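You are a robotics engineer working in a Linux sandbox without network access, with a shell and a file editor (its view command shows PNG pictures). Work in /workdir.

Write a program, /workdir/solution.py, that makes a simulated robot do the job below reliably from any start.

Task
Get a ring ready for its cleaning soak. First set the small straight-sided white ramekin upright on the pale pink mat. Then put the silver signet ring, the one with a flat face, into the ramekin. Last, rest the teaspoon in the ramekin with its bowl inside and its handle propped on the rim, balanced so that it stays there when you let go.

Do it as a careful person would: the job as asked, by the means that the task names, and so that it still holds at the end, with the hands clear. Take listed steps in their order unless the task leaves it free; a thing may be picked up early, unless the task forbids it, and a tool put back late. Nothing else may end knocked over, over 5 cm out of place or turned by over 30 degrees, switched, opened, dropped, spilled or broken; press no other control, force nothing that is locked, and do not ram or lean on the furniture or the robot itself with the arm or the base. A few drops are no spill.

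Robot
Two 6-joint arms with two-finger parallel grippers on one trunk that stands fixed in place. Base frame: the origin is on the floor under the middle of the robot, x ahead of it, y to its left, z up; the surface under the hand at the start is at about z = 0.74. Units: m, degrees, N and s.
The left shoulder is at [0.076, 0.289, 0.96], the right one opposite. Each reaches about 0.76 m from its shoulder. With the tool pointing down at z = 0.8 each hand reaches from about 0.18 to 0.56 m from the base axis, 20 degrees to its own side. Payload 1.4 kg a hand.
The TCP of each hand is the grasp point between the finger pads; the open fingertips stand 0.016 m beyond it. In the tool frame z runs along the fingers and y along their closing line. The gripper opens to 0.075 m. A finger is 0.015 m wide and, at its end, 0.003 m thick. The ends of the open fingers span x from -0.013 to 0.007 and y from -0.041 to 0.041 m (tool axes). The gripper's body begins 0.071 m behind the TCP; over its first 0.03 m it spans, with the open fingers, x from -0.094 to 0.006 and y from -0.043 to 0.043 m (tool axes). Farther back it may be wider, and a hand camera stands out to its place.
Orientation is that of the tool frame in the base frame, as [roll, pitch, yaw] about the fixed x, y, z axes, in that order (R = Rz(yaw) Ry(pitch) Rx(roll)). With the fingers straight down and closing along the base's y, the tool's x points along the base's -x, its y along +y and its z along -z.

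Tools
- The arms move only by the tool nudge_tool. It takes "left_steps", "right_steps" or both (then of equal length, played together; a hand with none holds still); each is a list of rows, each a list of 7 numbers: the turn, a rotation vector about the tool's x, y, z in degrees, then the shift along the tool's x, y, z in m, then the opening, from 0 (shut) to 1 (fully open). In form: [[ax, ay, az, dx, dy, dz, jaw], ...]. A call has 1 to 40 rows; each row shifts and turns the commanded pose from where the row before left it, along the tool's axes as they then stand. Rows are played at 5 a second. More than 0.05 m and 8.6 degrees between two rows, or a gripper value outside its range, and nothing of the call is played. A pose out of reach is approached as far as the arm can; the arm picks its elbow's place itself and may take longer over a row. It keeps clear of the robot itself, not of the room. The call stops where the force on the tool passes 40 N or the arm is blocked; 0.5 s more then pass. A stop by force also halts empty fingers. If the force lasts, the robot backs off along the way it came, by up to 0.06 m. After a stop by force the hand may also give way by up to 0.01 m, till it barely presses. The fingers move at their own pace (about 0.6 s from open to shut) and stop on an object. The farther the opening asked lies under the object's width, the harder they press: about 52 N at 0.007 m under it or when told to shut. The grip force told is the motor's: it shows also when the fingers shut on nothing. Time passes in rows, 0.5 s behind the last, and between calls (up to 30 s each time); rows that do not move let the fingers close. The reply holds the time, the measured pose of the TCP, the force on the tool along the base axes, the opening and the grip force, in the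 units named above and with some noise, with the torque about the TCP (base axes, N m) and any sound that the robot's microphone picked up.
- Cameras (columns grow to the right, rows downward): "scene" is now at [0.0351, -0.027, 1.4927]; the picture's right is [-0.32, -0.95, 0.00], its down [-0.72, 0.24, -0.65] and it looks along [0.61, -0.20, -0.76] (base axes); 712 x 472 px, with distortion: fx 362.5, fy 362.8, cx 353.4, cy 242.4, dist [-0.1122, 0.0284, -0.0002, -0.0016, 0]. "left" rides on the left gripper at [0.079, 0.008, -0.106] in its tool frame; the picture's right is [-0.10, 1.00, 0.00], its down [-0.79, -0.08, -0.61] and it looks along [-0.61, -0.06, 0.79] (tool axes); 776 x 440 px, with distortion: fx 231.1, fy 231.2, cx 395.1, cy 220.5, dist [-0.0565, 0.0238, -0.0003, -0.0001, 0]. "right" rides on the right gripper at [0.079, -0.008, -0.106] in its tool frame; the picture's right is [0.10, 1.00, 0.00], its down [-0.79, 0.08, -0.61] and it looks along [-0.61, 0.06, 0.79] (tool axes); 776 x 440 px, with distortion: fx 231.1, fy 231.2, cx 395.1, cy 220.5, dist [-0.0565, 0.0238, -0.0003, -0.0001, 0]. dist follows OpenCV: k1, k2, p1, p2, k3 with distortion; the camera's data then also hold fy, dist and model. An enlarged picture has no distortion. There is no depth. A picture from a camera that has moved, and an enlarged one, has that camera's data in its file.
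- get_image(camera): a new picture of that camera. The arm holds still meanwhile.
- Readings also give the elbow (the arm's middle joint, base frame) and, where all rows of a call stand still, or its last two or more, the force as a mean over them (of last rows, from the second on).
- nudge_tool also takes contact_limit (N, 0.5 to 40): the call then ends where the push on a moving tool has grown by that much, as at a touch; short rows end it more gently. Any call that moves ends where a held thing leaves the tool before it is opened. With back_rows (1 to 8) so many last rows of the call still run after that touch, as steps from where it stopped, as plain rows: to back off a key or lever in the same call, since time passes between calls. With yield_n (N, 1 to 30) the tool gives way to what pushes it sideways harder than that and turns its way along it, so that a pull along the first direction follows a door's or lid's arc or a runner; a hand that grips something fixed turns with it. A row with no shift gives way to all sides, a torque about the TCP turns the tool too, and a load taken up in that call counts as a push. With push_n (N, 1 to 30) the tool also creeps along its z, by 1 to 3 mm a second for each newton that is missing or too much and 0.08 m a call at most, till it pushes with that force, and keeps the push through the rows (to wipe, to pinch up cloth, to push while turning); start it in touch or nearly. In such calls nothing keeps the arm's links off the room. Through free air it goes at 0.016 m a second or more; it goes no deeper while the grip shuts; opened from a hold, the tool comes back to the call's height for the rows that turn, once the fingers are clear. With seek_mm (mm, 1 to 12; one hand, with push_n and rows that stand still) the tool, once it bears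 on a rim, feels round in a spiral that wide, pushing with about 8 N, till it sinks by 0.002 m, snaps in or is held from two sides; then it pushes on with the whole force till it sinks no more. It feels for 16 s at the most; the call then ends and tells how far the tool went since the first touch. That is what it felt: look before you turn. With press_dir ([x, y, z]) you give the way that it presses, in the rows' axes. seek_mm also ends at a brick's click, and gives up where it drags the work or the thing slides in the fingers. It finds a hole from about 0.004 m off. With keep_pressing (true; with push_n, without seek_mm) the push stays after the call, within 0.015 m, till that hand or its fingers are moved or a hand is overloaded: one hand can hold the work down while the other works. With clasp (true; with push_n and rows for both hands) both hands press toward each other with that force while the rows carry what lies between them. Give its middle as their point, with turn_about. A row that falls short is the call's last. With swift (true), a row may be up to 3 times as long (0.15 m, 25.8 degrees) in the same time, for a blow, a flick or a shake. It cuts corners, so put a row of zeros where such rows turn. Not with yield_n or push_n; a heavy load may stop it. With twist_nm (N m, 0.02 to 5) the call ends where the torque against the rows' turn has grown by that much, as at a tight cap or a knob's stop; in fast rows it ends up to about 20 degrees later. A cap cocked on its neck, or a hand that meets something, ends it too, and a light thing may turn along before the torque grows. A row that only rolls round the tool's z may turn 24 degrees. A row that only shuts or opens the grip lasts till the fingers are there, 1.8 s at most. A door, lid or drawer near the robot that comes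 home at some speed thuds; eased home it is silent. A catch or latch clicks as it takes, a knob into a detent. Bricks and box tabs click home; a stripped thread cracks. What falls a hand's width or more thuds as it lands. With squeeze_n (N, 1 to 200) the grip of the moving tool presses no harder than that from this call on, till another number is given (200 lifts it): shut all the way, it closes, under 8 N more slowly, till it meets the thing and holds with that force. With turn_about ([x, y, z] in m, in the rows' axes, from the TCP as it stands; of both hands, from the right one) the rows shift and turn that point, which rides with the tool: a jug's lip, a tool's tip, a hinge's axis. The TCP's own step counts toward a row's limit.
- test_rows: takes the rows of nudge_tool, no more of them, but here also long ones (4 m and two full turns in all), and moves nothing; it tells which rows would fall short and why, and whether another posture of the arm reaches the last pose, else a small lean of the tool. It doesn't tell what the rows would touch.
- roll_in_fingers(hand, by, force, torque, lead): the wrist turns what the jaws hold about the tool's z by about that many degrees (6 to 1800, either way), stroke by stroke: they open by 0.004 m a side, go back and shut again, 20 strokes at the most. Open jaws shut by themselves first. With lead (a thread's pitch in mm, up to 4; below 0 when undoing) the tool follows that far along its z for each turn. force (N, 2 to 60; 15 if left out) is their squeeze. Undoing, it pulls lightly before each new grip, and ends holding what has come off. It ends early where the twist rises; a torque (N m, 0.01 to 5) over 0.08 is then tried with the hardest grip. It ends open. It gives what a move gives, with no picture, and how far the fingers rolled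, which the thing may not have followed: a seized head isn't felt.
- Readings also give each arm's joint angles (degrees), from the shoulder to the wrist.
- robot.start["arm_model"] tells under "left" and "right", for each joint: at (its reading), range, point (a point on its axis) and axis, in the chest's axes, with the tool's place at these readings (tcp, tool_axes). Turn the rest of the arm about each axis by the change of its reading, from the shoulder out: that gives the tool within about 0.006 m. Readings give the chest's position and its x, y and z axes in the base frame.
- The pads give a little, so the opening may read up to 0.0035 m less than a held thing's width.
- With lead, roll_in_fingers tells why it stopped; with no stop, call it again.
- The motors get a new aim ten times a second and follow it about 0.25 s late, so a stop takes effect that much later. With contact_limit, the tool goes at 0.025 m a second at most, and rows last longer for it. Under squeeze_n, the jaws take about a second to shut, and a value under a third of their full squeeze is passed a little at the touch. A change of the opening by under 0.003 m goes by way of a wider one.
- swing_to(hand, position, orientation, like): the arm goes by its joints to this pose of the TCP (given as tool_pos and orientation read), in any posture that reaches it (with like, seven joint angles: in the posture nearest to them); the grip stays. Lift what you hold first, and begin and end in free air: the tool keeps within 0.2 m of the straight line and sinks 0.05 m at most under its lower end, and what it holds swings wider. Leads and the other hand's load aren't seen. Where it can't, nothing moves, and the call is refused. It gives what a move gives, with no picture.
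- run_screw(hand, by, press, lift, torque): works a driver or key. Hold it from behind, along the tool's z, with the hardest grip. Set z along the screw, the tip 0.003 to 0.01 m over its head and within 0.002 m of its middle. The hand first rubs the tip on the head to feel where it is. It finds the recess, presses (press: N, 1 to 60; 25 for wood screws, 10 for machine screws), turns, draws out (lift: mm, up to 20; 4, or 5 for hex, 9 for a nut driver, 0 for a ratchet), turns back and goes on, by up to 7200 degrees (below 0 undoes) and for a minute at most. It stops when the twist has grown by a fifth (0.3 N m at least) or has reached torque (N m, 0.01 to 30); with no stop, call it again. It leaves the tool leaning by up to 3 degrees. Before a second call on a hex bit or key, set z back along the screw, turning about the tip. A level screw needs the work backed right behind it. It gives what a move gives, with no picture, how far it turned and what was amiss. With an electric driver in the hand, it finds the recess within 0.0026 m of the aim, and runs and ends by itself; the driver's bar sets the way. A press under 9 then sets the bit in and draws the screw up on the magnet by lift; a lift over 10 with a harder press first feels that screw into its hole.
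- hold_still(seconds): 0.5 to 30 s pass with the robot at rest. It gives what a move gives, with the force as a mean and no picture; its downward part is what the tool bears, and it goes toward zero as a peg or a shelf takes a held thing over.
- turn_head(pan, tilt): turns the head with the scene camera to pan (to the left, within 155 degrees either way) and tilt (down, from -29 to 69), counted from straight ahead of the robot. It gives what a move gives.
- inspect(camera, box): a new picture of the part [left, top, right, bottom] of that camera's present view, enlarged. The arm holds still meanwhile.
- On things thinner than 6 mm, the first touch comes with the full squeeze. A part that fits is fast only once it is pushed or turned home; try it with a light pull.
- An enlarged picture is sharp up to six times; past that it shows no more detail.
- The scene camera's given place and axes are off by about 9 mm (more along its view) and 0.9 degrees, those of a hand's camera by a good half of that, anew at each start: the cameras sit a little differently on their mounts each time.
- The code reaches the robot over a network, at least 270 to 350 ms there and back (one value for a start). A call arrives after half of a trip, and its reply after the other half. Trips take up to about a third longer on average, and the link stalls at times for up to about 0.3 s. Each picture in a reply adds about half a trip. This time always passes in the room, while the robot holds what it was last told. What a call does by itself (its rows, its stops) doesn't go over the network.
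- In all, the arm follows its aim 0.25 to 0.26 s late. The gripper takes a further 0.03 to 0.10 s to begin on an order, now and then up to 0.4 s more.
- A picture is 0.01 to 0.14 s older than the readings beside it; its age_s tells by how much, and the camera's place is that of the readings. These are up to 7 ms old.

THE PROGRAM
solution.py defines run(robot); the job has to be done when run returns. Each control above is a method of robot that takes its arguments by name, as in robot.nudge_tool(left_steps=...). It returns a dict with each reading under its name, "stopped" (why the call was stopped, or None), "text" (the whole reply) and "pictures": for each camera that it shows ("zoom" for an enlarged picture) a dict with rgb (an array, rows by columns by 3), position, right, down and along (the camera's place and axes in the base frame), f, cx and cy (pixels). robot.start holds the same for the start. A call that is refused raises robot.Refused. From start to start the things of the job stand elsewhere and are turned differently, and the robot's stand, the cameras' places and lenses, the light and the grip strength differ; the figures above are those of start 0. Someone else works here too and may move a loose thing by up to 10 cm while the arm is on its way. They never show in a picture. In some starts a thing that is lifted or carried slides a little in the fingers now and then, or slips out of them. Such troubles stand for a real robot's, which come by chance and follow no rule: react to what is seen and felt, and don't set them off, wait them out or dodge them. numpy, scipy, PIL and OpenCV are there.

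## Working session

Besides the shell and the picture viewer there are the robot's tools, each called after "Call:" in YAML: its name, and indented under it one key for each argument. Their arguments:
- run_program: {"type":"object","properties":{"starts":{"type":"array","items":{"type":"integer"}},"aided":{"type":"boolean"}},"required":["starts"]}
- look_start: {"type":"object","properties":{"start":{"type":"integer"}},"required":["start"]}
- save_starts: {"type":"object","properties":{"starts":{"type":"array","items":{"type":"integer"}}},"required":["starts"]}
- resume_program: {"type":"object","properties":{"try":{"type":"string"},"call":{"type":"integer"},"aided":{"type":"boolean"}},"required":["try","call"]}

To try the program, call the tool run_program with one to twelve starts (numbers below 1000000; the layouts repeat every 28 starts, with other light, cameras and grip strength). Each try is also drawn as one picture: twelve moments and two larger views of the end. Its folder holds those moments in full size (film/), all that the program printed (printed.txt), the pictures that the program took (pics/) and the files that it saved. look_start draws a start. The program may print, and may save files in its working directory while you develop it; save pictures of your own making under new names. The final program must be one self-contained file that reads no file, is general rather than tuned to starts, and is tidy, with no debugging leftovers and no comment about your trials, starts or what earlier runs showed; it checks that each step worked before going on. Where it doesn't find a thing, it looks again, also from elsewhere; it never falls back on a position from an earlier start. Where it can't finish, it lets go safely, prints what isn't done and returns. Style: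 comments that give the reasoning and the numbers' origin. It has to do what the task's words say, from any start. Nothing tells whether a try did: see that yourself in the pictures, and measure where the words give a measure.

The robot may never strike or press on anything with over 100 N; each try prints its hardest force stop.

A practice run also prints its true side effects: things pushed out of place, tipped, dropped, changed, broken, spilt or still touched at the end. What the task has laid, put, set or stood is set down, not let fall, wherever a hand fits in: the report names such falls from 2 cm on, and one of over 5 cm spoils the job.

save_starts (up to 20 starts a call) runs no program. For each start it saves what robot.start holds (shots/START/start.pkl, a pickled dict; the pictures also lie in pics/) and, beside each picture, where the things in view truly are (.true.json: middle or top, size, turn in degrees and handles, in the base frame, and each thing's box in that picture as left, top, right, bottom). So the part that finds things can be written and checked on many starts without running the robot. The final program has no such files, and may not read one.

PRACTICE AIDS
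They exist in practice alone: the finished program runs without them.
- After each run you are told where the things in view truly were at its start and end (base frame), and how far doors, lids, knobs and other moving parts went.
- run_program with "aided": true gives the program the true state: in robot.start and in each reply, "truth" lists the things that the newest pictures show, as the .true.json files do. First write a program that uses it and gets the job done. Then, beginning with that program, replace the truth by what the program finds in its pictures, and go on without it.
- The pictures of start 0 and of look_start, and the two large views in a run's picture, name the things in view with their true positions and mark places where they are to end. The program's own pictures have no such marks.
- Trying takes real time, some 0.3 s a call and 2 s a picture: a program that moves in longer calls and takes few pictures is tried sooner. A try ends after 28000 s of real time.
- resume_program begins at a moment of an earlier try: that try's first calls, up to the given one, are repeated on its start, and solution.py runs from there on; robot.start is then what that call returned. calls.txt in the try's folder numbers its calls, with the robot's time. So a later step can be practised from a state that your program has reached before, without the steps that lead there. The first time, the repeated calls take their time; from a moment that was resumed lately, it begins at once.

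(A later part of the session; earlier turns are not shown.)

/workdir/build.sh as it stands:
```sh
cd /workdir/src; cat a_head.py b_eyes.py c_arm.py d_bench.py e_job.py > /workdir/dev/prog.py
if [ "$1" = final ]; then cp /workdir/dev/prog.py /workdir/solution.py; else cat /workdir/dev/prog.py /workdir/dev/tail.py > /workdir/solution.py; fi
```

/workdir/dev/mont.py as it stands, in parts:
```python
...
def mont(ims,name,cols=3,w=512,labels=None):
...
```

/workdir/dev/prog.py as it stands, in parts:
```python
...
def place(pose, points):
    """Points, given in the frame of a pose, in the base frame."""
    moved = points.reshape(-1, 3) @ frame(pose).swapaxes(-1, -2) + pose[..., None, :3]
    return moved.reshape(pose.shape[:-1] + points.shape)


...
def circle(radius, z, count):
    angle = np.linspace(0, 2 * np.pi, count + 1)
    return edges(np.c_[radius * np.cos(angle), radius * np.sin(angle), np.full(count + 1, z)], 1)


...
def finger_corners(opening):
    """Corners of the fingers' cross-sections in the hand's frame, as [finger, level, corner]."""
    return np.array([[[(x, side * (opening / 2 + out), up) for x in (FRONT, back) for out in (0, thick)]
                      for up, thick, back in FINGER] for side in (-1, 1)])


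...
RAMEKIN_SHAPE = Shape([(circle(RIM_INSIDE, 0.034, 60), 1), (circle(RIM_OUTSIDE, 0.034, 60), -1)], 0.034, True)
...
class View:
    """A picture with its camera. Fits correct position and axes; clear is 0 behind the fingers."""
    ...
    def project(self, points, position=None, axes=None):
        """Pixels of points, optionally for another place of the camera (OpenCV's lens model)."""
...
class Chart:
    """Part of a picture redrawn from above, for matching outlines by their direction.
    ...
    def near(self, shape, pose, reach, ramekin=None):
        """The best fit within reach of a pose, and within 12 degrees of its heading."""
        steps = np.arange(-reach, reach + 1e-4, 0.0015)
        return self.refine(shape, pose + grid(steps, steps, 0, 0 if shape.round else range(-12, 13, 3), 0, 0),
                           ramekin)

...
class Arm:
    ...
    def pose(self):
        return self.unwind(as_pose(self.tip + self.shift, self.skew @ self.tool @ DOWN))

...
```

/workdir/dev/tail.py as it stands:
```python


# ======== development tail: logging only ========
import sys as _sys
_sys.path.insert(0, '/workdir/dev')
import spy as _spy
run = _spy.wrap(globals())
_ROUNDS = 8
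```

```bash
cd /workdir; cat dev/spy.py dev/mont.py; ls runs/011_start15 runs/011_start15/im; sed -n 60,260p runs/011_start15/out.txt | cut -c1-190
```

```text
"""Logs what the program does (out.txt) and keeps its pictures (jpg + rec.pkl); changes nothing."""
import pickle, time, traceback, os, numpy as np, cv2
np.set_printoptions(precision=4, suppress=True, linewidth=200)
def fp(p): 
    return 'None' if p is None else '(%.1f %.1f %.1f | %.0f %.0f %.0f)' % (*(np.array(p[:3]) * 1e3), *p[3:6])
def wrap(G):
    run0 = G['run']
    def run(robot):
        out = open('out.txt', 'w'); S = dict(t=0, n=0, truth={}, calls=0); rec = []; t0 = time.time(); os.makedirs('im', exist_ok=True)
        def log(*a): print('%5.0f c%d' % (S['t'], S['calls']), *a, file=out, flush=True)
        def keep(name, p):
            cv2.imwrite('im/%03d.jpg' % S['n'], p['rgb'][..., ::-1], [1, 97, cv2.IMWRITE_JPEG_SAMPLING_FACTOR, cv2.IMWRITE_JPEG_SAMPLING_FACTOR_444])
            rec.append(dict(n=S['n'], name=name, pic={k: v for k, v in p.items() if k != 'rgb'}, truth=dict(S['truth']))); S['n'] += 1
        def truth(r):
            for t in r.get('truth') or []:
                k = {'bead dish': 'ramekin', 'silver signet ring': 'ring', 'bead spoon': 'spoon'}.get(t['name'])
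                if k:
                    v = (tuple(t['centre']), t.get('yaw'), t.get('tilt'))
                    if S['truth'].get(k) != v: log('      TRUE', k, *v)
                    S['truth'][k] = v
        class R:
            start, Refused = robot.start, robot.Refused
            def __getattr__(s, name):
                def f(**k):
                    S['calls'] += 1; r = getattr(robot, name)(**k); S['t'] = r.get('time', S['t']); S['last'] = r if 'left_tool_pos' in r else S.get('last'); truth(r)
                    for c, p in (r.get('pictures') or {}).items(): log('  pic', S['n'], k.get('camera'), c if c == 'zoom' else ''); keep(k.get('camera', '') + ' ' + c, p)
                    for l in r['text'].split('\n'):
                        if 'sound' in l or 'short' in l or 'stopped' in l: log('  TEXT', l[:200])
                    return r
                return f
        truth(robot.start)
        def hook(cls, name, after, before=None):
            c = G[cls]; raw = c.__dict__[name]; static = isinstance(raw, staticmethod); f = raw.__func__ if static else raw
            def g(*a, **k):
                if before: before(*a, **k)
                try: r = f(*a, **k)
                except G['Setback'] as e:
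                    if not getattr(e, 'logged', 0): log('  SETBACK in', name, e); e.logged = 1
                    raise
                after(r, *a, **k); return r
            setattr(c, name, staticmethod(g) if static else g)
        def moved(r, a, *goals, **k):
            e = a.pose - a.unwind(goals[-1]); log('  move', a.side, fp(a.pose), 'err', fp(e), 'F', S['last'][a.side + '_ft_force'], 'w', a.opening)
        hook('Arm', 'move', moved)
        hook('Arm', 'grip', lambda r, a, w, **k: log('  grip', round(w, 4), '->', a.opening, fp(a.pose)))
        fe = G['fit_edges']
        def fit_edges(*a): r = fe(*a); S['fit'] = r[1]; return r
        G['fit_edges'] = fit_edges
        def located(r, a, v, m):
            log('  locate', a.side, S['fit'], 'shift', (a.shift * 1e3).round(1), 'skew', G['turn_vector'](a.skew).round(1))
            if rec: rec[-1].setdefault('cam', (v.position, v.axes, a.pose, a.opening, m, a.lens + a.lens_error, a.lens_axes))
        hook('Arm', 'locate', located)
        def benched(r, b, *a):
            log('BENCH', S['fit'], fp(b.mats[0]), fp(b.mats[1])); rec[-1]['cam'] = (b.view.position, b.view.axes, b.mats)
        hook('Bench', '__init__', benched)
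        def closed(r, b, *a): rec[-1].setdefault('cam', (r.position, r.axes, b.mats))
        hook('Bench', 'close_up', closed)
        nm = lambda sh: 'ramekin' if sh.level > .02 else 'ring' if sh.round else 'spoon%d' % len(sh.parts)
        def anyw(r, c, sh, *a): S['any'] = 0; log('  anywhere', nm(sh), *['%.2f %s' % (q, fp(p)) for p, q in r[:2]])
        hook('Chart', 'anywhere', anyw, lambda *a: S.update(any=1))
        def refined(r, c, sh, *a):
            if not S.get('any'): log('  fit', nm(sh), '%.2f' % r[1], fp(r[0])); rec[-1].setdefault('fits', []).append((nm(sh), r[0].copy(), r[1], G['place'](r[0], np.concatenate([p[:, 0] for p, _ in sh.parts]))))
        hook('Chart', 'refine', refined)
        hook('Planner', 'route', lambda r, p, *a: log('  ROUTE', p.thing.name, 'None' if r is None else (r[0].side, 'hold', fp(r[1]), 'goal', fp(r[2]))))
        hook('Job', 'transfer', lambda *a: None, lambda j, th, pose, *a: log('TRANSFER', th.name, fp(pose)))
        for n in ('confirm', 'pick_up', 'carry'): hook('Job', n, lambda *a: None)
        def count(j):
            S['rounds'] = S.get('rounds', 0) + 1
            if S['rounds'] > G.get('_ROUNDS', 99): raise RuntimeError('round limit of the trial')
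        hook('Job', 'next_step', lambda r, j: log('STEP', r, len(j.undone)), count)
        try: run0(R())
        except Exception: log(traceback.format_exc()); print('CRASH', traceback.format_exc()[-600:])
        log('END real %.0f s' % (time.time() - t0)); pickle.dump(rec, open('rec.pkl', 'wb'))
    return run
import cv2,numpy as np
def mont(ims,name,cols=3,w=512,labels=None):
    h=int(w*ims[0].shape[0]/ims[0].shape[1]); out=[]
    for k,i in enumerate(ims):
        if i.ndim==2: i=np.dstack([i]*3)
        s=min(w/i.shape[1],h/i.shape[0]); j=cv2.resize(np.ascontiguousarray(i),None,fx=s,fy=s,interpolation=cv2.INTER_AREA)[:h,:w]
        c=np.zeros((h,w,3),np.uint8); c[:j.shape[0],:j.shape[1]]=j
        if labels: cv2.putText(c,str(labels[k]),(3,14),0,0.5,(255,0,0),1,cv2.LINE_AA)
        out.append(c)
    while len(out)%cols: out.append(out[0]*0)
    cv2.imwrite('/workdir/v/'+name+'.jpg',np.vstack([np.hstack(out[i:i+cols]) for i in range(0,len(out),cols)])[...,::-1],[1,90])
runs/011_start15:
calls.txt
film
film.png
im
out.txt
pics
printed.txt
rec.pkl
solution.py

runs/011_start15/im:
000.jpg
001.jpg
002.jpg
003.jpg
004.jpg
005.jpg
006.jpg
007.jpg
008.jpg
009.jpg
010.jpg
011.jpg
012.jpg
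013.jpg
014.jpg
015.jpg
016.jpg
017.jpg
018.jpg
019.jpg
020.jpg
021.jpg
022.jpg
023.jpg
024.jpg
025.jpg
026.jpg
027.jpg
028.jpg
029.jpg
030.jpg
031.jpg
032.jpg
033.jpg
034.jpg
035.jpg
036.jpg
037.jpg
038.jpg
039.jpg
040.jpg
041.jpg
042.jpg
043.jpg
044.jpg
045.jpg
046.jpg
047.jpg
048.jpg
049.jpg
050.jpg
051.jpg
052.jpg
053.jpg
054.jpg
055.jpg
056.jpg
   52 c25   move right (175.4 -258.1 953.1 | 20 -1 -0) err (-2.2 -0.9 -1.9 | 0 -1 -0) F [-3.4, 1.1, -2.3] w 0.0204
   52 c26   pic 10 scene 
   52 c26 BENCH 351 (363.1 126.4 744.0 | 89 0 0) (392.6 -238.3 744.0 | 88 0 0)
   52 c27   pic 11 scene zoom
   52 c27   anywhere ramekin 0.72 (384.8 -222.0 744.0 | 0 0 0) 0.18 (265.9 -356.7 744.0 | 0 0 0)
   52 c27   fit ramekin 0.72 (384.8 -222.0 744.0 | 0 0 0)
   52 c28   pic 12 scene zoom
   52 c28   fit spoon2 0.11 (390.9 -231.0 753.5 | -102 22 0)
   52 c28   fit spoon2 0.14 (392.6 -210.8 788.0 | 110 -22 0)
   52 c28   fit ring 0.16 (398.8 -219.3 749.0 | 0 0 0)
   52 c29   pic 13 scene zoom
   52 c29   anywhere ring 0.69 (394.0 82.4 744.0 | 0 0 0) 0.39 (308.0 272.9 744.0 | 0 0 0)
   52 c29   fit ring 0.69 (394.0 82.4 744.0 | 0 0 0)
   52 c29 TRANSFER ring (394.0 82.4 744.0 | 0 0 0)
   52 c29   ROUTE ring ('right', 'hold', '(0.0 0.0 1.6 | 45 15 0)', 'goal', '(384.8 -222.0 749.0 | 330 0 0)')
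   61 c30   move right (391.1 80.5 797.6 | 45 15 -0) err (-2.9 -2.0 -4.4 | 0 -0 -0) F [-8.2, -8.4, 1.1] w 0.0747
   61 c31   pic 14 right 
   61 c31   locate right 134 shift [ 5.6  9.7 -0.3] skew [-1.1 -1.9 -1.2]
   61 c31   fit ring 0.63 (395.0 84.2 744.0 | 0 0 0)
   64 c32   move right (393.7 82.6 764.4 | 45 15 0) err (-1.2 -1.6 -2.6 | -0 -0 0) F [-0.1, 0.8, 1.7] w 0.042
   64 c33   pic 15 right 
   64 c33   locate right 114 shift [ 6.3  8.4 -0.2] skew [-1.2 -1.1 -1. ]
   64 c33   fit ring 0.67 (397.5 82.2 744.0 | 0 0 0)
   66 c34   move right (395.4 82.0 746.2 | 45 15 -0) err (-2.1 -0.2 4.6 | 0 -0 -0) F [-4.7, -5.3, 6.1] w 0.0421
   68 c35       TRUE ring (0.392, 0.078, 0.748) -169.0 0
   68 c35   grip 0 -> 0.0245 (395.3 84.4 746.2 | 45 15 0)
   73 c36       TRUE ring (0.379, -0.231, 0.795) 162.0 2
   73 c36   move right (382.2 -223.0 792.0 | 15 15 -0) err (-2.5 -1.0 -1.6 | 0 -0 -0) F [3.7, 1.9, -0.8] w 0.0245
   73 c37   pic 16 right 
   73 c37   locate right 195 shift [4.9 9.4 1.9] skew [-1.4 -1.  -1. ]
   73 c37   fit ramekin 0.15 (378.0 -216.0 744.0 | 0 0 0)
   73 c37   SETBACK in confirm the ramekin is not where it was
   79 c38       TRUE ring (0.393, 0.071, 0.76) -168.0 1
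   79 c38   move right (394.0 79.8 760.7 | 45 14 -0) err (-3.5 -2.4 -2.9 | -0 -1 -0) F [-6.4, -9.0, 1.5] w 0.0245
   79 c39   pic 17 right 
   79 c39   locate right 113 shift [ 6.6  6.7 -0.2] skew [-1.1 -1.8 -1.3]
   81 c40       TRUE ring (0.393, 0.074, 0.748) -168.0 0
   81 c40   move right (395.4 80.2 746.5 | 45 14 0) err (-2.1 -2.0 4.9 | 0 -1 0) F [2.9, 1.7, 4.8] w 0.0245
   82 c41   grip 0.042 -> 0.0423 (399.3 77.1 746.6 | 45 15 -0)
   85 c42   move right (400.0 74.8 816.4 | 45 14 -1) err (0.7 -2.3 -2.6 | -0 -0 -0) F [1.3, 0.6, -2.5] w 0.0425
   90 c43   move right (175.0 -257.9 953.6 | 20 -1 -0) err (-2.6 -0.6 -1.4 | -0 -1 -0) F [-3.0, 0.4, -2.3] w 0.0198
   90 c44   pic 18 scene 
   90 c44 BENCH 347 (363.1 126.3 744.0 | 89 0 0) (392.8 -238.7 744.0 | 88 0 0)
   90 c45   pic 19 scene zoom
   90 c45   anywhere ramekin 0.72 (385.1 -222.7 744.0 | 0 0 0) 0.20 (267.5 -303.5 744.0 | 0 0 0)
   90 c45   fit ramekin 0.72 (385.1 -222.7 744.0 | 0 0 0)
   90 c46   pic 20 scene zoom
   90 c46   fit spoon2 0.12 (393.1 -229.7 753.5 | -90 22 0)
   90 c46   fit spoon2 0.14 (397.1 -215.8 788.0 | 106 -22 0)
   90 c46   fit ring 0.15 (399.1 -220.0 749.0 | 0 0 0)
   90 c46   anywhere ring 0.35 (337.3 -20.6 744.0 | 0 0 0) 0.32 (297.9 -321.2 744.0 | 0 0 0)
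   90 c47   pic 21 scene zoom
   90 c47   anywhere ring 0.41 (586.2 0.0 744.0 | 0 0 0) 0.38 (727.1 -303.2 744.0 | 0 0 0)
   90 c48   pic 22 scene zoom
   90 c48   anywhere ring 0.45 (209.7 -465.7 744.0 | 0 0 0) 0.38 (264.3 -467.2 744.0 | 0 0 0)
   90 c49   pic 23 scene zoom
   90 c49   anywhere ring 0.69 (397.2 80.9 744.0 | 0 0 0) 0.37 (310.5 272.7 744.0 | 0 0 0)
   90 c49   fit ring 0.69 (397.2 80.9 744.0 | 0 0 0)
   90 c49 TRANSFER ring (397.2 80.9 744.0 | 0 0 0)
   90 c49   ROUTE ring ('right', 'hold', '(0.0 0.0 1.6 | 45 15 0)', 'goal', '(385.1 -222.7 749.0 | 330 0 0)')
   99 c50   move right (394.7 77.0 797.7 | 45 15 -0) err (-2.5 -3.9 -4.3 | 0 -0 -0) F [-6.4, -9.3, 0.9] w 0.075
   99 c51   pic 24 right 
   99 c51   locate right 134 shift [ 6.1  9.2 -0.3] skew [-1.2 -1.8 -1.1]
   99 c51   fit ring 0.58 (398.9 83.7 744.0 | 0 0 0)
  102 c52   move right (397.7 82.4 764.0 | 45 15 0) err (-1.2 -1.2 -3.0 | -0 -0 0) F [3.6, 4.2, 1.7] w 0.051
  102 c53   pic 25 right 
  102 c53   locate right 116 shift [ 4.6  8.3 -0.1] skew [-1.1 -1.7 -0.9]
  102 c53   fit ring 0.65 (399.2 81.2 744.0 | 0 0 0)
  104 c54   move right (396.8 79.2 746.3 | 45 15 0) err (-2.3 -1.9 4.8 | -0 -0 0) F [-2.4, -2.6, 4.1] w 0.0419
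  106 c55       TRUE ring (0.394, 0.073, 0.748) -170.0 3
  106 c55   grip 0 -> 0.0243 (398.5 81.2 746.4 | 45 15 0)
  111 c56       TRUE ring (0.378, -0.232, 0.795) 160.0 4
  111 c56   move right (382.4 -223.6 792.0 | 15 15 0) err (-2.7 -0.9 -1.6 | 0 -0 0) F [4.8, 1.4, -1.2] w 0.0243
  111 c57   pic 26 right 
  111 c57   locate right 191 shift [4.9 9.1 1.8] skew [-1.4 -1.  -1. ]
  111 c57   fit ramekin 0.16 (387.1 -221.7 744.0 | 0 0 0)
  111 c57   SETBACK in confirm the ramekin is not where it was
  116 c58       TRUE ring (0.394, 0.068, 0.76) -170.0 4
  116 c58   move right (396.8 78.9 760.6 | 45 14 -0) err (-2.4 -2.2 -3.0 | -0 -1 -0) F [-5.8, -6.6, -0.3] w 0.0243
  116 c59   pic 27 right 
  116 c59   locate right 113 shift [ 6.8  8.6 -0.5] skew [-1.2 -1.8 -1.2]
  119 c60       TRUE ring (0.393, 0.071, 0.748) -170.0 3
  119 c60   move right (398.9 80.8 746.3 | 45 15 0) err (-0.3 -0.4 4.8 | -0 0 0) F [3.5, 3.6, 5.6] w 0.0243
  120 c61       TRUE ring (0.394, 0.07, 0.748) -170.0 0
  120 c61   grip 0.042 -> 0.0418 (397.7 82.4 746.2 | 45 15 1)
  122 c62   move right (395.5 80.2 818.3 | 45 15 1) err (-2.2 -2.2 -0.7 | -0 -0 0) F [1.7, 2.4, -2.5] w 0.0418
  127 c63   move right (176.6 -259.7 954.1 | 20 -1 -0) err (-1.0 -2.4 -0.9 | 0 -1 -0) F [-3.7, 1.1, -3.8] w 0.0199
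  127 c64   pic 28 scene 
  127 c64 BENCH 357 (363.2 126.8 744.0 | 89 0 0) (392.7 -238.2 744.0 | 88 0 0)
  127 c65   pic 29 scene zoom
  127 c65   anywhere ramekin 0.72 (384.9 -222.0 744.0 | 0 0 0) 0.17 (268.9 -308.9 744.0 | 0 0 0)
  127 c65   fit ramekin 0.72 (384.9 -222.0 744.0 | 0 0 0)
  127 c66   pic 30 scene zoom
  127 c66   fit spoon2 0.10 (397.2 -231.2 753.5 | -92 22 0)
  127 c66   fit spoon2 0.13 (396.0 -215.0 788.0 | 106 -22 0)
  127 c66   fit ring 0.16 (399.2 -219.2 749.0 | 0 0 0)
  127 c66   anywhere ring 0.35 (305.2 -126.2 744.0 | 0 0 0) 0.35 (334.8 -20.0 744.0 | 0 0 0)
  127 c67   pic 31 scene zoom
  127 c67   anywhere ring 0.42 (586.3 0.6 744.0 | 0 0 0) 0.38 (637.6 -302.9 744.0 | 0 0 0)
  127 c68   pic 32 scene zoom
  127 c68   anywhere ring 0.46 (209.1 -465.2 744.0 | 0 0 0) 0.41 (264.4 -466.4 744.0 | 0 0 0)
  127 c69   pic 33 scene zoom
  127 c69   anywhere ring 0.68 (398.1 78.3 744.0 | 0 0 0) 0.37 (337.6 -20.2 744.0 | 0 0 0)
  127 c69   fit ring 0.68 (398.1 78.3 744.0 | 0 0 0)
  127 c69 TRANSFER ring (398.1 78.3 744.0 | 0 0 0)
  127 c69   ROUTE ring ('right', 'hold', '(0.0 0.0 1.6 | 45 15 0)', 'goal', '(384.9 -222.0 749.0 | 330 0 0)')
  137 c70   move right (396.1 77.6 800.1 | 45 15 -0) err (-2.0 -0.7 -1.9 | -0 -0 -0) F [1.8, 1.1, 0.4] w 0.075
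  137 c71   pic 34 right 
  137 c71   locate right 133 shift [ 6.2  9.5 -0.5] skew [-1.1 -1.8 -1.2]
  137 c71   fit ring 0.60 (399.1 80.3 744.0 | 0 0 0)
  139 c72   move right (397.7 78.8 765.2 | 45 15 0) err (-1.4 -1.4 -1.8 | -0 -0 0) F [-3.6, -2.8, 1.7] w 0.0511
  139 c73   pic 35 right 
  139 c73   locate right 120 shift [ 5.3 10.4 -0.3] skew [-1.2 -1.8 -1. ]
  139 c73   fit ring 0.66 (399.3 81.0 744.0 | 0 0 0)
  142 c74   move right (397.3 79.7 746.2 | 45 14 -0) err (-2.0 -1.3 4.6 | 0 -1 -0) F [0.0, 1.5, 3.8] w 0.042
  144 c75       TRUE ring (0.394, 0.071, 0.748) -170.0 1
  144 c75   grip 0 -> 0.0245 (399.1 81.7 746.1 | 45 15 0)
  149 c76       TRUE ring (0.378, -0.232, 0.796) 160.0 2
  149 c76   move right (383.2 -221.3 792.6 | 15 15 0) err (-1.7 0.7 -1.0 | 0 -0 0) F [6.2, 1.6, -0.9] w 0.0245
  149 c77       TRUE ring (0.377, -0.232, 0.795) 160.0 2
  149 c77   pic 36 right 
  149 c77   locate right 192 shift [5.  9.8 1.7] skew [-1.4 -1.  -1. ]
  149 c77   fit ramekin 0.22 (386.4 -221.0 744.0 | 0 0 0)
  149 c77   SETBACK in confirm the ramekin is not where it was
  154 c78       TRUE ring (0.39, -0.043, 0.746) -20.0 171
  154 c78   TEXT stopped in row 17 (right hand): the held thing left the tool; the commanded pose is now the measured one
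  154 c78   SETBACK in move the right arm stopped: stopped in row 17 (right hand): the held thing left the tool; the commanded pose is now the measured one
  155 c79   grip 0.042 -> 0.0414 (388.6 -28.8 774.4 | 34 14 -0)
  157 c80   move right (387.8 -31.0 820.6 | 34 14 -0) err (-0.8 -2.2 1.6 | -0 0 0) F [1.5, 2.6, -2.5] w 0.0414
  160 c81   move right (175.6 -258.2 956.4 | 20 -1 -0) err (-2.0 -0.9 1.4 | -0 -1 -0) F [-3.0, 1.8, -2.8] w 0.0196
  160 c82   pic 37 scene 
  160 c82 BENCH 359 (363.1 126.6 744.0 | 89 0 0) (392.7 -238.4 744.0 | 88 0 0)
  160 c83   pic 38 scene zoom
  160 c83   anywhere ramekin 0.71 (385.0 -222.1 744.0 | 0 0 0) 0.21 (377.0 -219.2 744.0 | 0 0 0)
  160 c83   fit ramekin 0.71 (385.0 -222.1 744.0 | 0 0 0)
  160 c84   pic 39 scene zoom
  160 c84   fit spoon2 0.11 (394.1 -232.5 753.5 | -103 22 0)
  160 c84   fit spoon2 0.14 (394.8 -215.4 788.0 | 104 -22 0)
  160 c84   fit ring 0.16 (399.2 -219.4 749.0 | 0 0 0)
  160 c84   anywhere ring 0.70 (390.1 -34.9 744.0 | 0 0 0) 0.36 (337.5 -20.2 744.0 | 0 0 0)
  160 c84   fit ring 0.70 (390.1 -34.9 744.0 | 0 0 0)
  160 c84 TRANSFER ring (390.1 -34.9 744.0 | 0 0 0)
  160 c84   ROUTE ring ('right', 'hold', '(0.0 0.0 1.6 | 0 15 0)', 'goal', '(385.0 -222.1 749.0 | 15 0 0)')
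  168 c85   move right (392.8 -35.5 804.9 | -0 15 0) err (2.7 -0.6 2.9 | -0 0 0) F [2.4, 0.9, 2.1] w 0.0749
  168 c86   pic 40 right 
  168 c86   locate right 157 shift [8.  8.5 1. ] skew [-1.3 -1.8 -1.2]
  168 c86   fit ring 0.61 (395.6 -32.4 744.0 | 0 0 0)
  171 c87   move right (395.1 -33.5 766.8 | 0 15 0) err (-0.5 -1.1 -0.2 | 0 0 0) F [-3.3, -2.8, 2.0] w 0.043
  171 c88   pic 41 right 
  171 c88   locate right 140 shift [11.   6.5 -5.5] skew [-0.8 -4.3 -0.6]
  171 c88   fit ring 0.70 (393.6 -34.1 744.0 | 0 0 0)
  173 c89   move right (393.2 -36.2 741.0 | -0 15 0) err (-0.4 -2.1 -0.5 | -0 -0 0) F [-3.4, -3.4, 1.7] w 0.0425
  177 c90       TRUE ring (0.39, -0.042, 0.757) 6.0 91
  177 c90   grip 0 -> 0.0052 (392.8 -33.3 741.6 | -0 15 1)
  177 c90   SETBACK in pick_up the ring is not in the fingers
  178 c91       TRUE ring (0.39, -0.051, 0.75) -32.0 153
  178 c91   grip 0.042 -> 0.042 (392.9 -33.4 741.6 | -0 15 1)
  180 c92       TRUE ring (0.389, -0.052, 0.746) -39.0 171
  180 c92   move right (392.7 -34.9 820.7 | -0 15 1) err (-0.1 -1.5 1.7 | 0 0 0) F [-0.9, -0.7, -2.2] w 0.042
  185 c93   move right (175.9 -257.9 955.2 | 20 -1 0) err (-1.7 -0.7 0.2 | -0 -1 0) F [-1.8, 0.6, -1.9] w 0.0201
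  185 c94   pic 42 scene 
  185 c94 BENCH 352 (363.0 125.2 744.0 | 89 0 0) (392.6 -238.9 744.0 | 88 0 0)
  185 c95   pic 43 scene zoom
  185 c95   anywhere ramekin 0.72 (384.6 -222.7 744.0 | 0 0 0) 0.21 (263.8 -381.1 744.0 | 0 0 0)
  185 c95   fit ramekin 0.72 (384.6 -222.7 744.0 | 0 0 0)
  185 c96   pic 44 scene zoom
  185 c96   fit spoon2 0.13 (372.0 -231.5 753.5 | -80 22 0)
  185 c96   fit spoon2 0.14 (395.9 -215.7 788.0 | 106 -22 0)
  185 c96   fit ring 0.15 (398.1 -220.5 749.0 | 0 0 0)
  185 c97   pic 45 scene zoom
  185 c97   anywhere ring 0.69 (388.5 -42.7 744.0 | 0 0 0) 0.40 (306.9 271.6 744.0 | 0 0 0)
  185 c97   fit ring 0.69 (388.5 -42.7 744.0 | 0 0 0)
  185 c97 TRANSFER ring (388.5 -42.7 744.0 | 0 0 0)
  185 c97   ROUTE ring ('right', 'hold', '(0.0 0.0 1.6 | 0 15 0)', 'goal', '(384.6 -222.7 749.0 | 15 0 0)')
  193 c98   move right (389.8 -42.8 803.6 | -0 15 0) err (1.3 -0.1 1.6 | -0 0 0) F [3.1, 1.6, 0.6] w 0.075
  193 c99   pic 46 right 
  193 c99   locate right 173 shift [7.9 8.  0.4] skew [-1.4 -2.  -1.1]
  193 c99   fit ring 0.59 (394.0 -42.2 744.0 | 0 0 0)
  196 c100   move right (394.0 -47.0 766.4 | -0 15 -0) err (0.0 -4.8 -0.6 | -0 0 -0) F [-4.6, -2.8, 1.8] w 0.0428
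  196 c101   pic 47 right 
  196 c101   locate right 129 shift [ 8.4  8.7 -3. ] skew [-1.  -3.4 -0.6]
  196 c101   fit ring 0.68 (392.7 -43.0 744.0 | 0 0 0)
  198 c102   move right (389.8 -44.6 742.4 | -0 15 -0) err (-2.9 -1.6 0.9 | -0 -0 -0) F [-2.8, -1.1, 3.4] w 0.0421
  200 c103       TRUE ring (0.389, -0.052, 0.747) -40.0 170
  200 c103   grip 0 -> 0.0246 (391.7 -42.1 742.3 | -0 15 0)
  204 c104       TRUE ring (0.381, -0.233, 0.799) -25.0 171
  204 c104   move right (385.1 -224.4 793.4 | 14 15 0) err (0.5 -1.7 -0.2 | -1 0 0) F [3.9, 1.8, -1.6] w 0.0246
  204 c105   pic 48 right 
  204 c105   locate right 193 shift [4.9 8.7 1.5] skew [-1.5 -1.  -1. ]
  204 c105   fit ramekin 0.34 (386.4 -222.0 744.0 | 0 0 0)
  204 c105   SETBACK in confirm the ramekin is not where it was
  208 c106       TRUE ring (0.393, -0.055, 0.766) -40.0 168
  208 c106   move right (392.2 -44.8 765.1 | -0 15 -0) err (-0.5 -1.8 1.5 | -0 -0 -0) F [-6.2, -6.8, 1.5] w 0.0246
  208 c107       TRUE ring (0.393, -0.055, 0.765) -40.0 168
  208 c107   pic 49 right 
  208 c107   locate right 141 shift [10.5  6.7 -3.5] skew [-0.9 -3.4 -0.7]
  211 c108       TRUE ring (0.388, -0.054, 0.748) -40.0 170
  211 c108   move right (392.9 -44.9 742.3 | -0 15 -0) err (0.2 -2.0 0.7 | -0 0 -0) F [-1.0, -1.4, 2.2] w 0.0246
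  212 c109       TRUE ring (0.389, -0.054, 0.746) -40.0 171
  212 c109   grip 0.042 -> 0.0425 (393.0 -44.7 742.4 | -0 15 -0)
  214 c110   move right (394.0 -46.9 820.0 | -1 15 0) err (1.0 -2.2 1.0 | -0 0 0) F [1.2, -0.2, -2.5] w 0.0425
```

View /workdir/runs/011_start15/im/016.jpg

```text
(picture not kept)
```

```bash
cd /workdir; cat > dev/off.py <<'E'
import sys, pickle, numpy as np, cv2
sys.path.insert(0,'/workdir/dev')
import prog as P
from mont import mont
np.set_printoptions(precision=4, suppress=True, linewidth=200)
def load(run):
    return pickle.load(open(f'/workdir/runs/{run}/rec.pkl','rb'))
def view(run, r):
    p=dict(r['pic']); p['rgb']=cv2.imread(f'/workdir/runs/{run}/im/%03d.jpg'%r['n'])[...,::-1]
    v=P.View(p)
    c=r.get('cam')
    if c is not None:
        v.position,v.axes=c[0],c[1]
        if len(c)>3:
            for finger in v.project(P.finger_corners(c[3]), c[5], c[6]):
                for piece in np.concatenate([finger[:-1], finger[1:]], 1):
                    cv2.fillConvexPoly(v.clear, cv2.convexHull(np.rint(piece).astype(np.int32)), 0)
    return v
def crop(v, centre, half, pts=(), size=500):
    c=v.project(np.array(centre[:3])); s=size/(2*half)
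    M=np.array([[s,0,size/2-s*c[0]],[0,s,size/2-s*c[1]]])
    im=cv2.warpAffine(v.rgb,M,(size,size),flags=cv2.INTER_CUBIC).clip(0,255).astype(np.uint8).copy()
    for k,q in enumerate(pts):
        for u in v.project(q.reshape(-1,3)):
            u=M@np.r_[u,1]
            if np.isfinite(u).all() and abs(u).max()<5000: cv2.circle(im,(int(u[0]*8),int(u[1]*8)),8,[(255,0,0),(0,255,0),(0,80,255),(255,255,0)][k%4],-1,cv2.LINE_AA,3)
    return im
E
cat > /tmp/t.py <<'E'
import sys; sys.path.insert(0,'/workdir/dev')
from off import *
run='011_start15'; R=load(run); ims=[];lab=[]
for r in R:
    f=[x for x in r.get('fits',[]) if x[0]=='ramekin']
    if f and (r['name'].startswith(('right','left')) or r['n']<12):
        v=view(run,r); pose=f[0][1].copy()
        if r['n']>12: pose=np.array([.385,-.222,.744,0,0,0])
        ch=P.Chart(v,pose,0.15,pose[2]+0.034)
        res=[]
        for parts in ([(P.circle(.032,.034,60),1)],[(P.circle(.037,.034,60),-1)],[(P.circle(.037,.034,60),0)],[(P.circle(.032,.034,60),1),(P.circle(.037,.034,60),0)]):
            p,s=ch.near(P.RAMEKIN_SHAPE._replace(parts=parts),pose,0.012); res.append('%.2f (%.1f %.1f)'%(s,p[0]*1e3,p[1]*1e3))
        print(r['n'],r['name'],res)
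        ims.append(crop(v,p+[0,0,.034,0,0,0],90 if r['name'][0]!='s' else 70,[P.place(p,a[:,0]) for a,_ in parts])); lab.append(r['n'])
mont(ims[:9],'a',3,450,lab)
E
bash build.sh; python3 /tmp/t.py
```

```text
1 scene zoom ['0.71 (437.4 -5.8)', '0.92 (437.9 -5.8)', '0.89 (437.9 -5.8)', '0.79 (437.9 -5.8)']
2 right right ['0.79 (438.9 -4.3)', '0.78 (440.4 -4.3)', '0.69 (440.4 -4.3)', '0.69 (439.7 -4.3)']
3 right right ['0.73 (439.2 -3.8)', '0.62 (441.2 -4.1)', '0.63 (438.7 -3.3)', '0.67 (438.9 -3.8)']
6 scene zoom ['0.68 (384.6 -220.9)', '0.77 (385.3 -221.1)', '0.63 (385.3 -221.1)', '0.64 (385.3 -220.9)']
11 scene zoom ['0.66 (384.8 -222.0)', '0.77 (385.3 -222.3)', '0.63 (384.8 -222.0)', '0.64 (384.8 -222.0)']
16 right right ['0.67 (386.5 -220.5)', '0.11 (392.5 -209.8)', '0.63 (386.5 -220.5)', '0.65 (386.5 -220.5)']
26 right right ['0.72 (386.8 -221.2)', '0.08 (377.0 -217.5)', '0.63 (386.5 -221.0)', '0.67 (386.5 -221.2)']
36 right right ['0.75 (386.5 -220.5)', '0.12 (375.8 -217.5)', '0.64 (386.5 -220.5)', '0.69 (386.5 -220.5)']
48 right right ['0.73 (386.0 -222.0)', '0.16 (387.0 -221.8)', '0.58 (390.5 -219.8)', '0.62 (386.0 -221.8)']
55 right right ['0.77 (385.8 -221.5)', '0.12 (375.8 -209.3)', '0.62 (386.8 -221.0)', '0.66 (386.5 -221.2)']
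```

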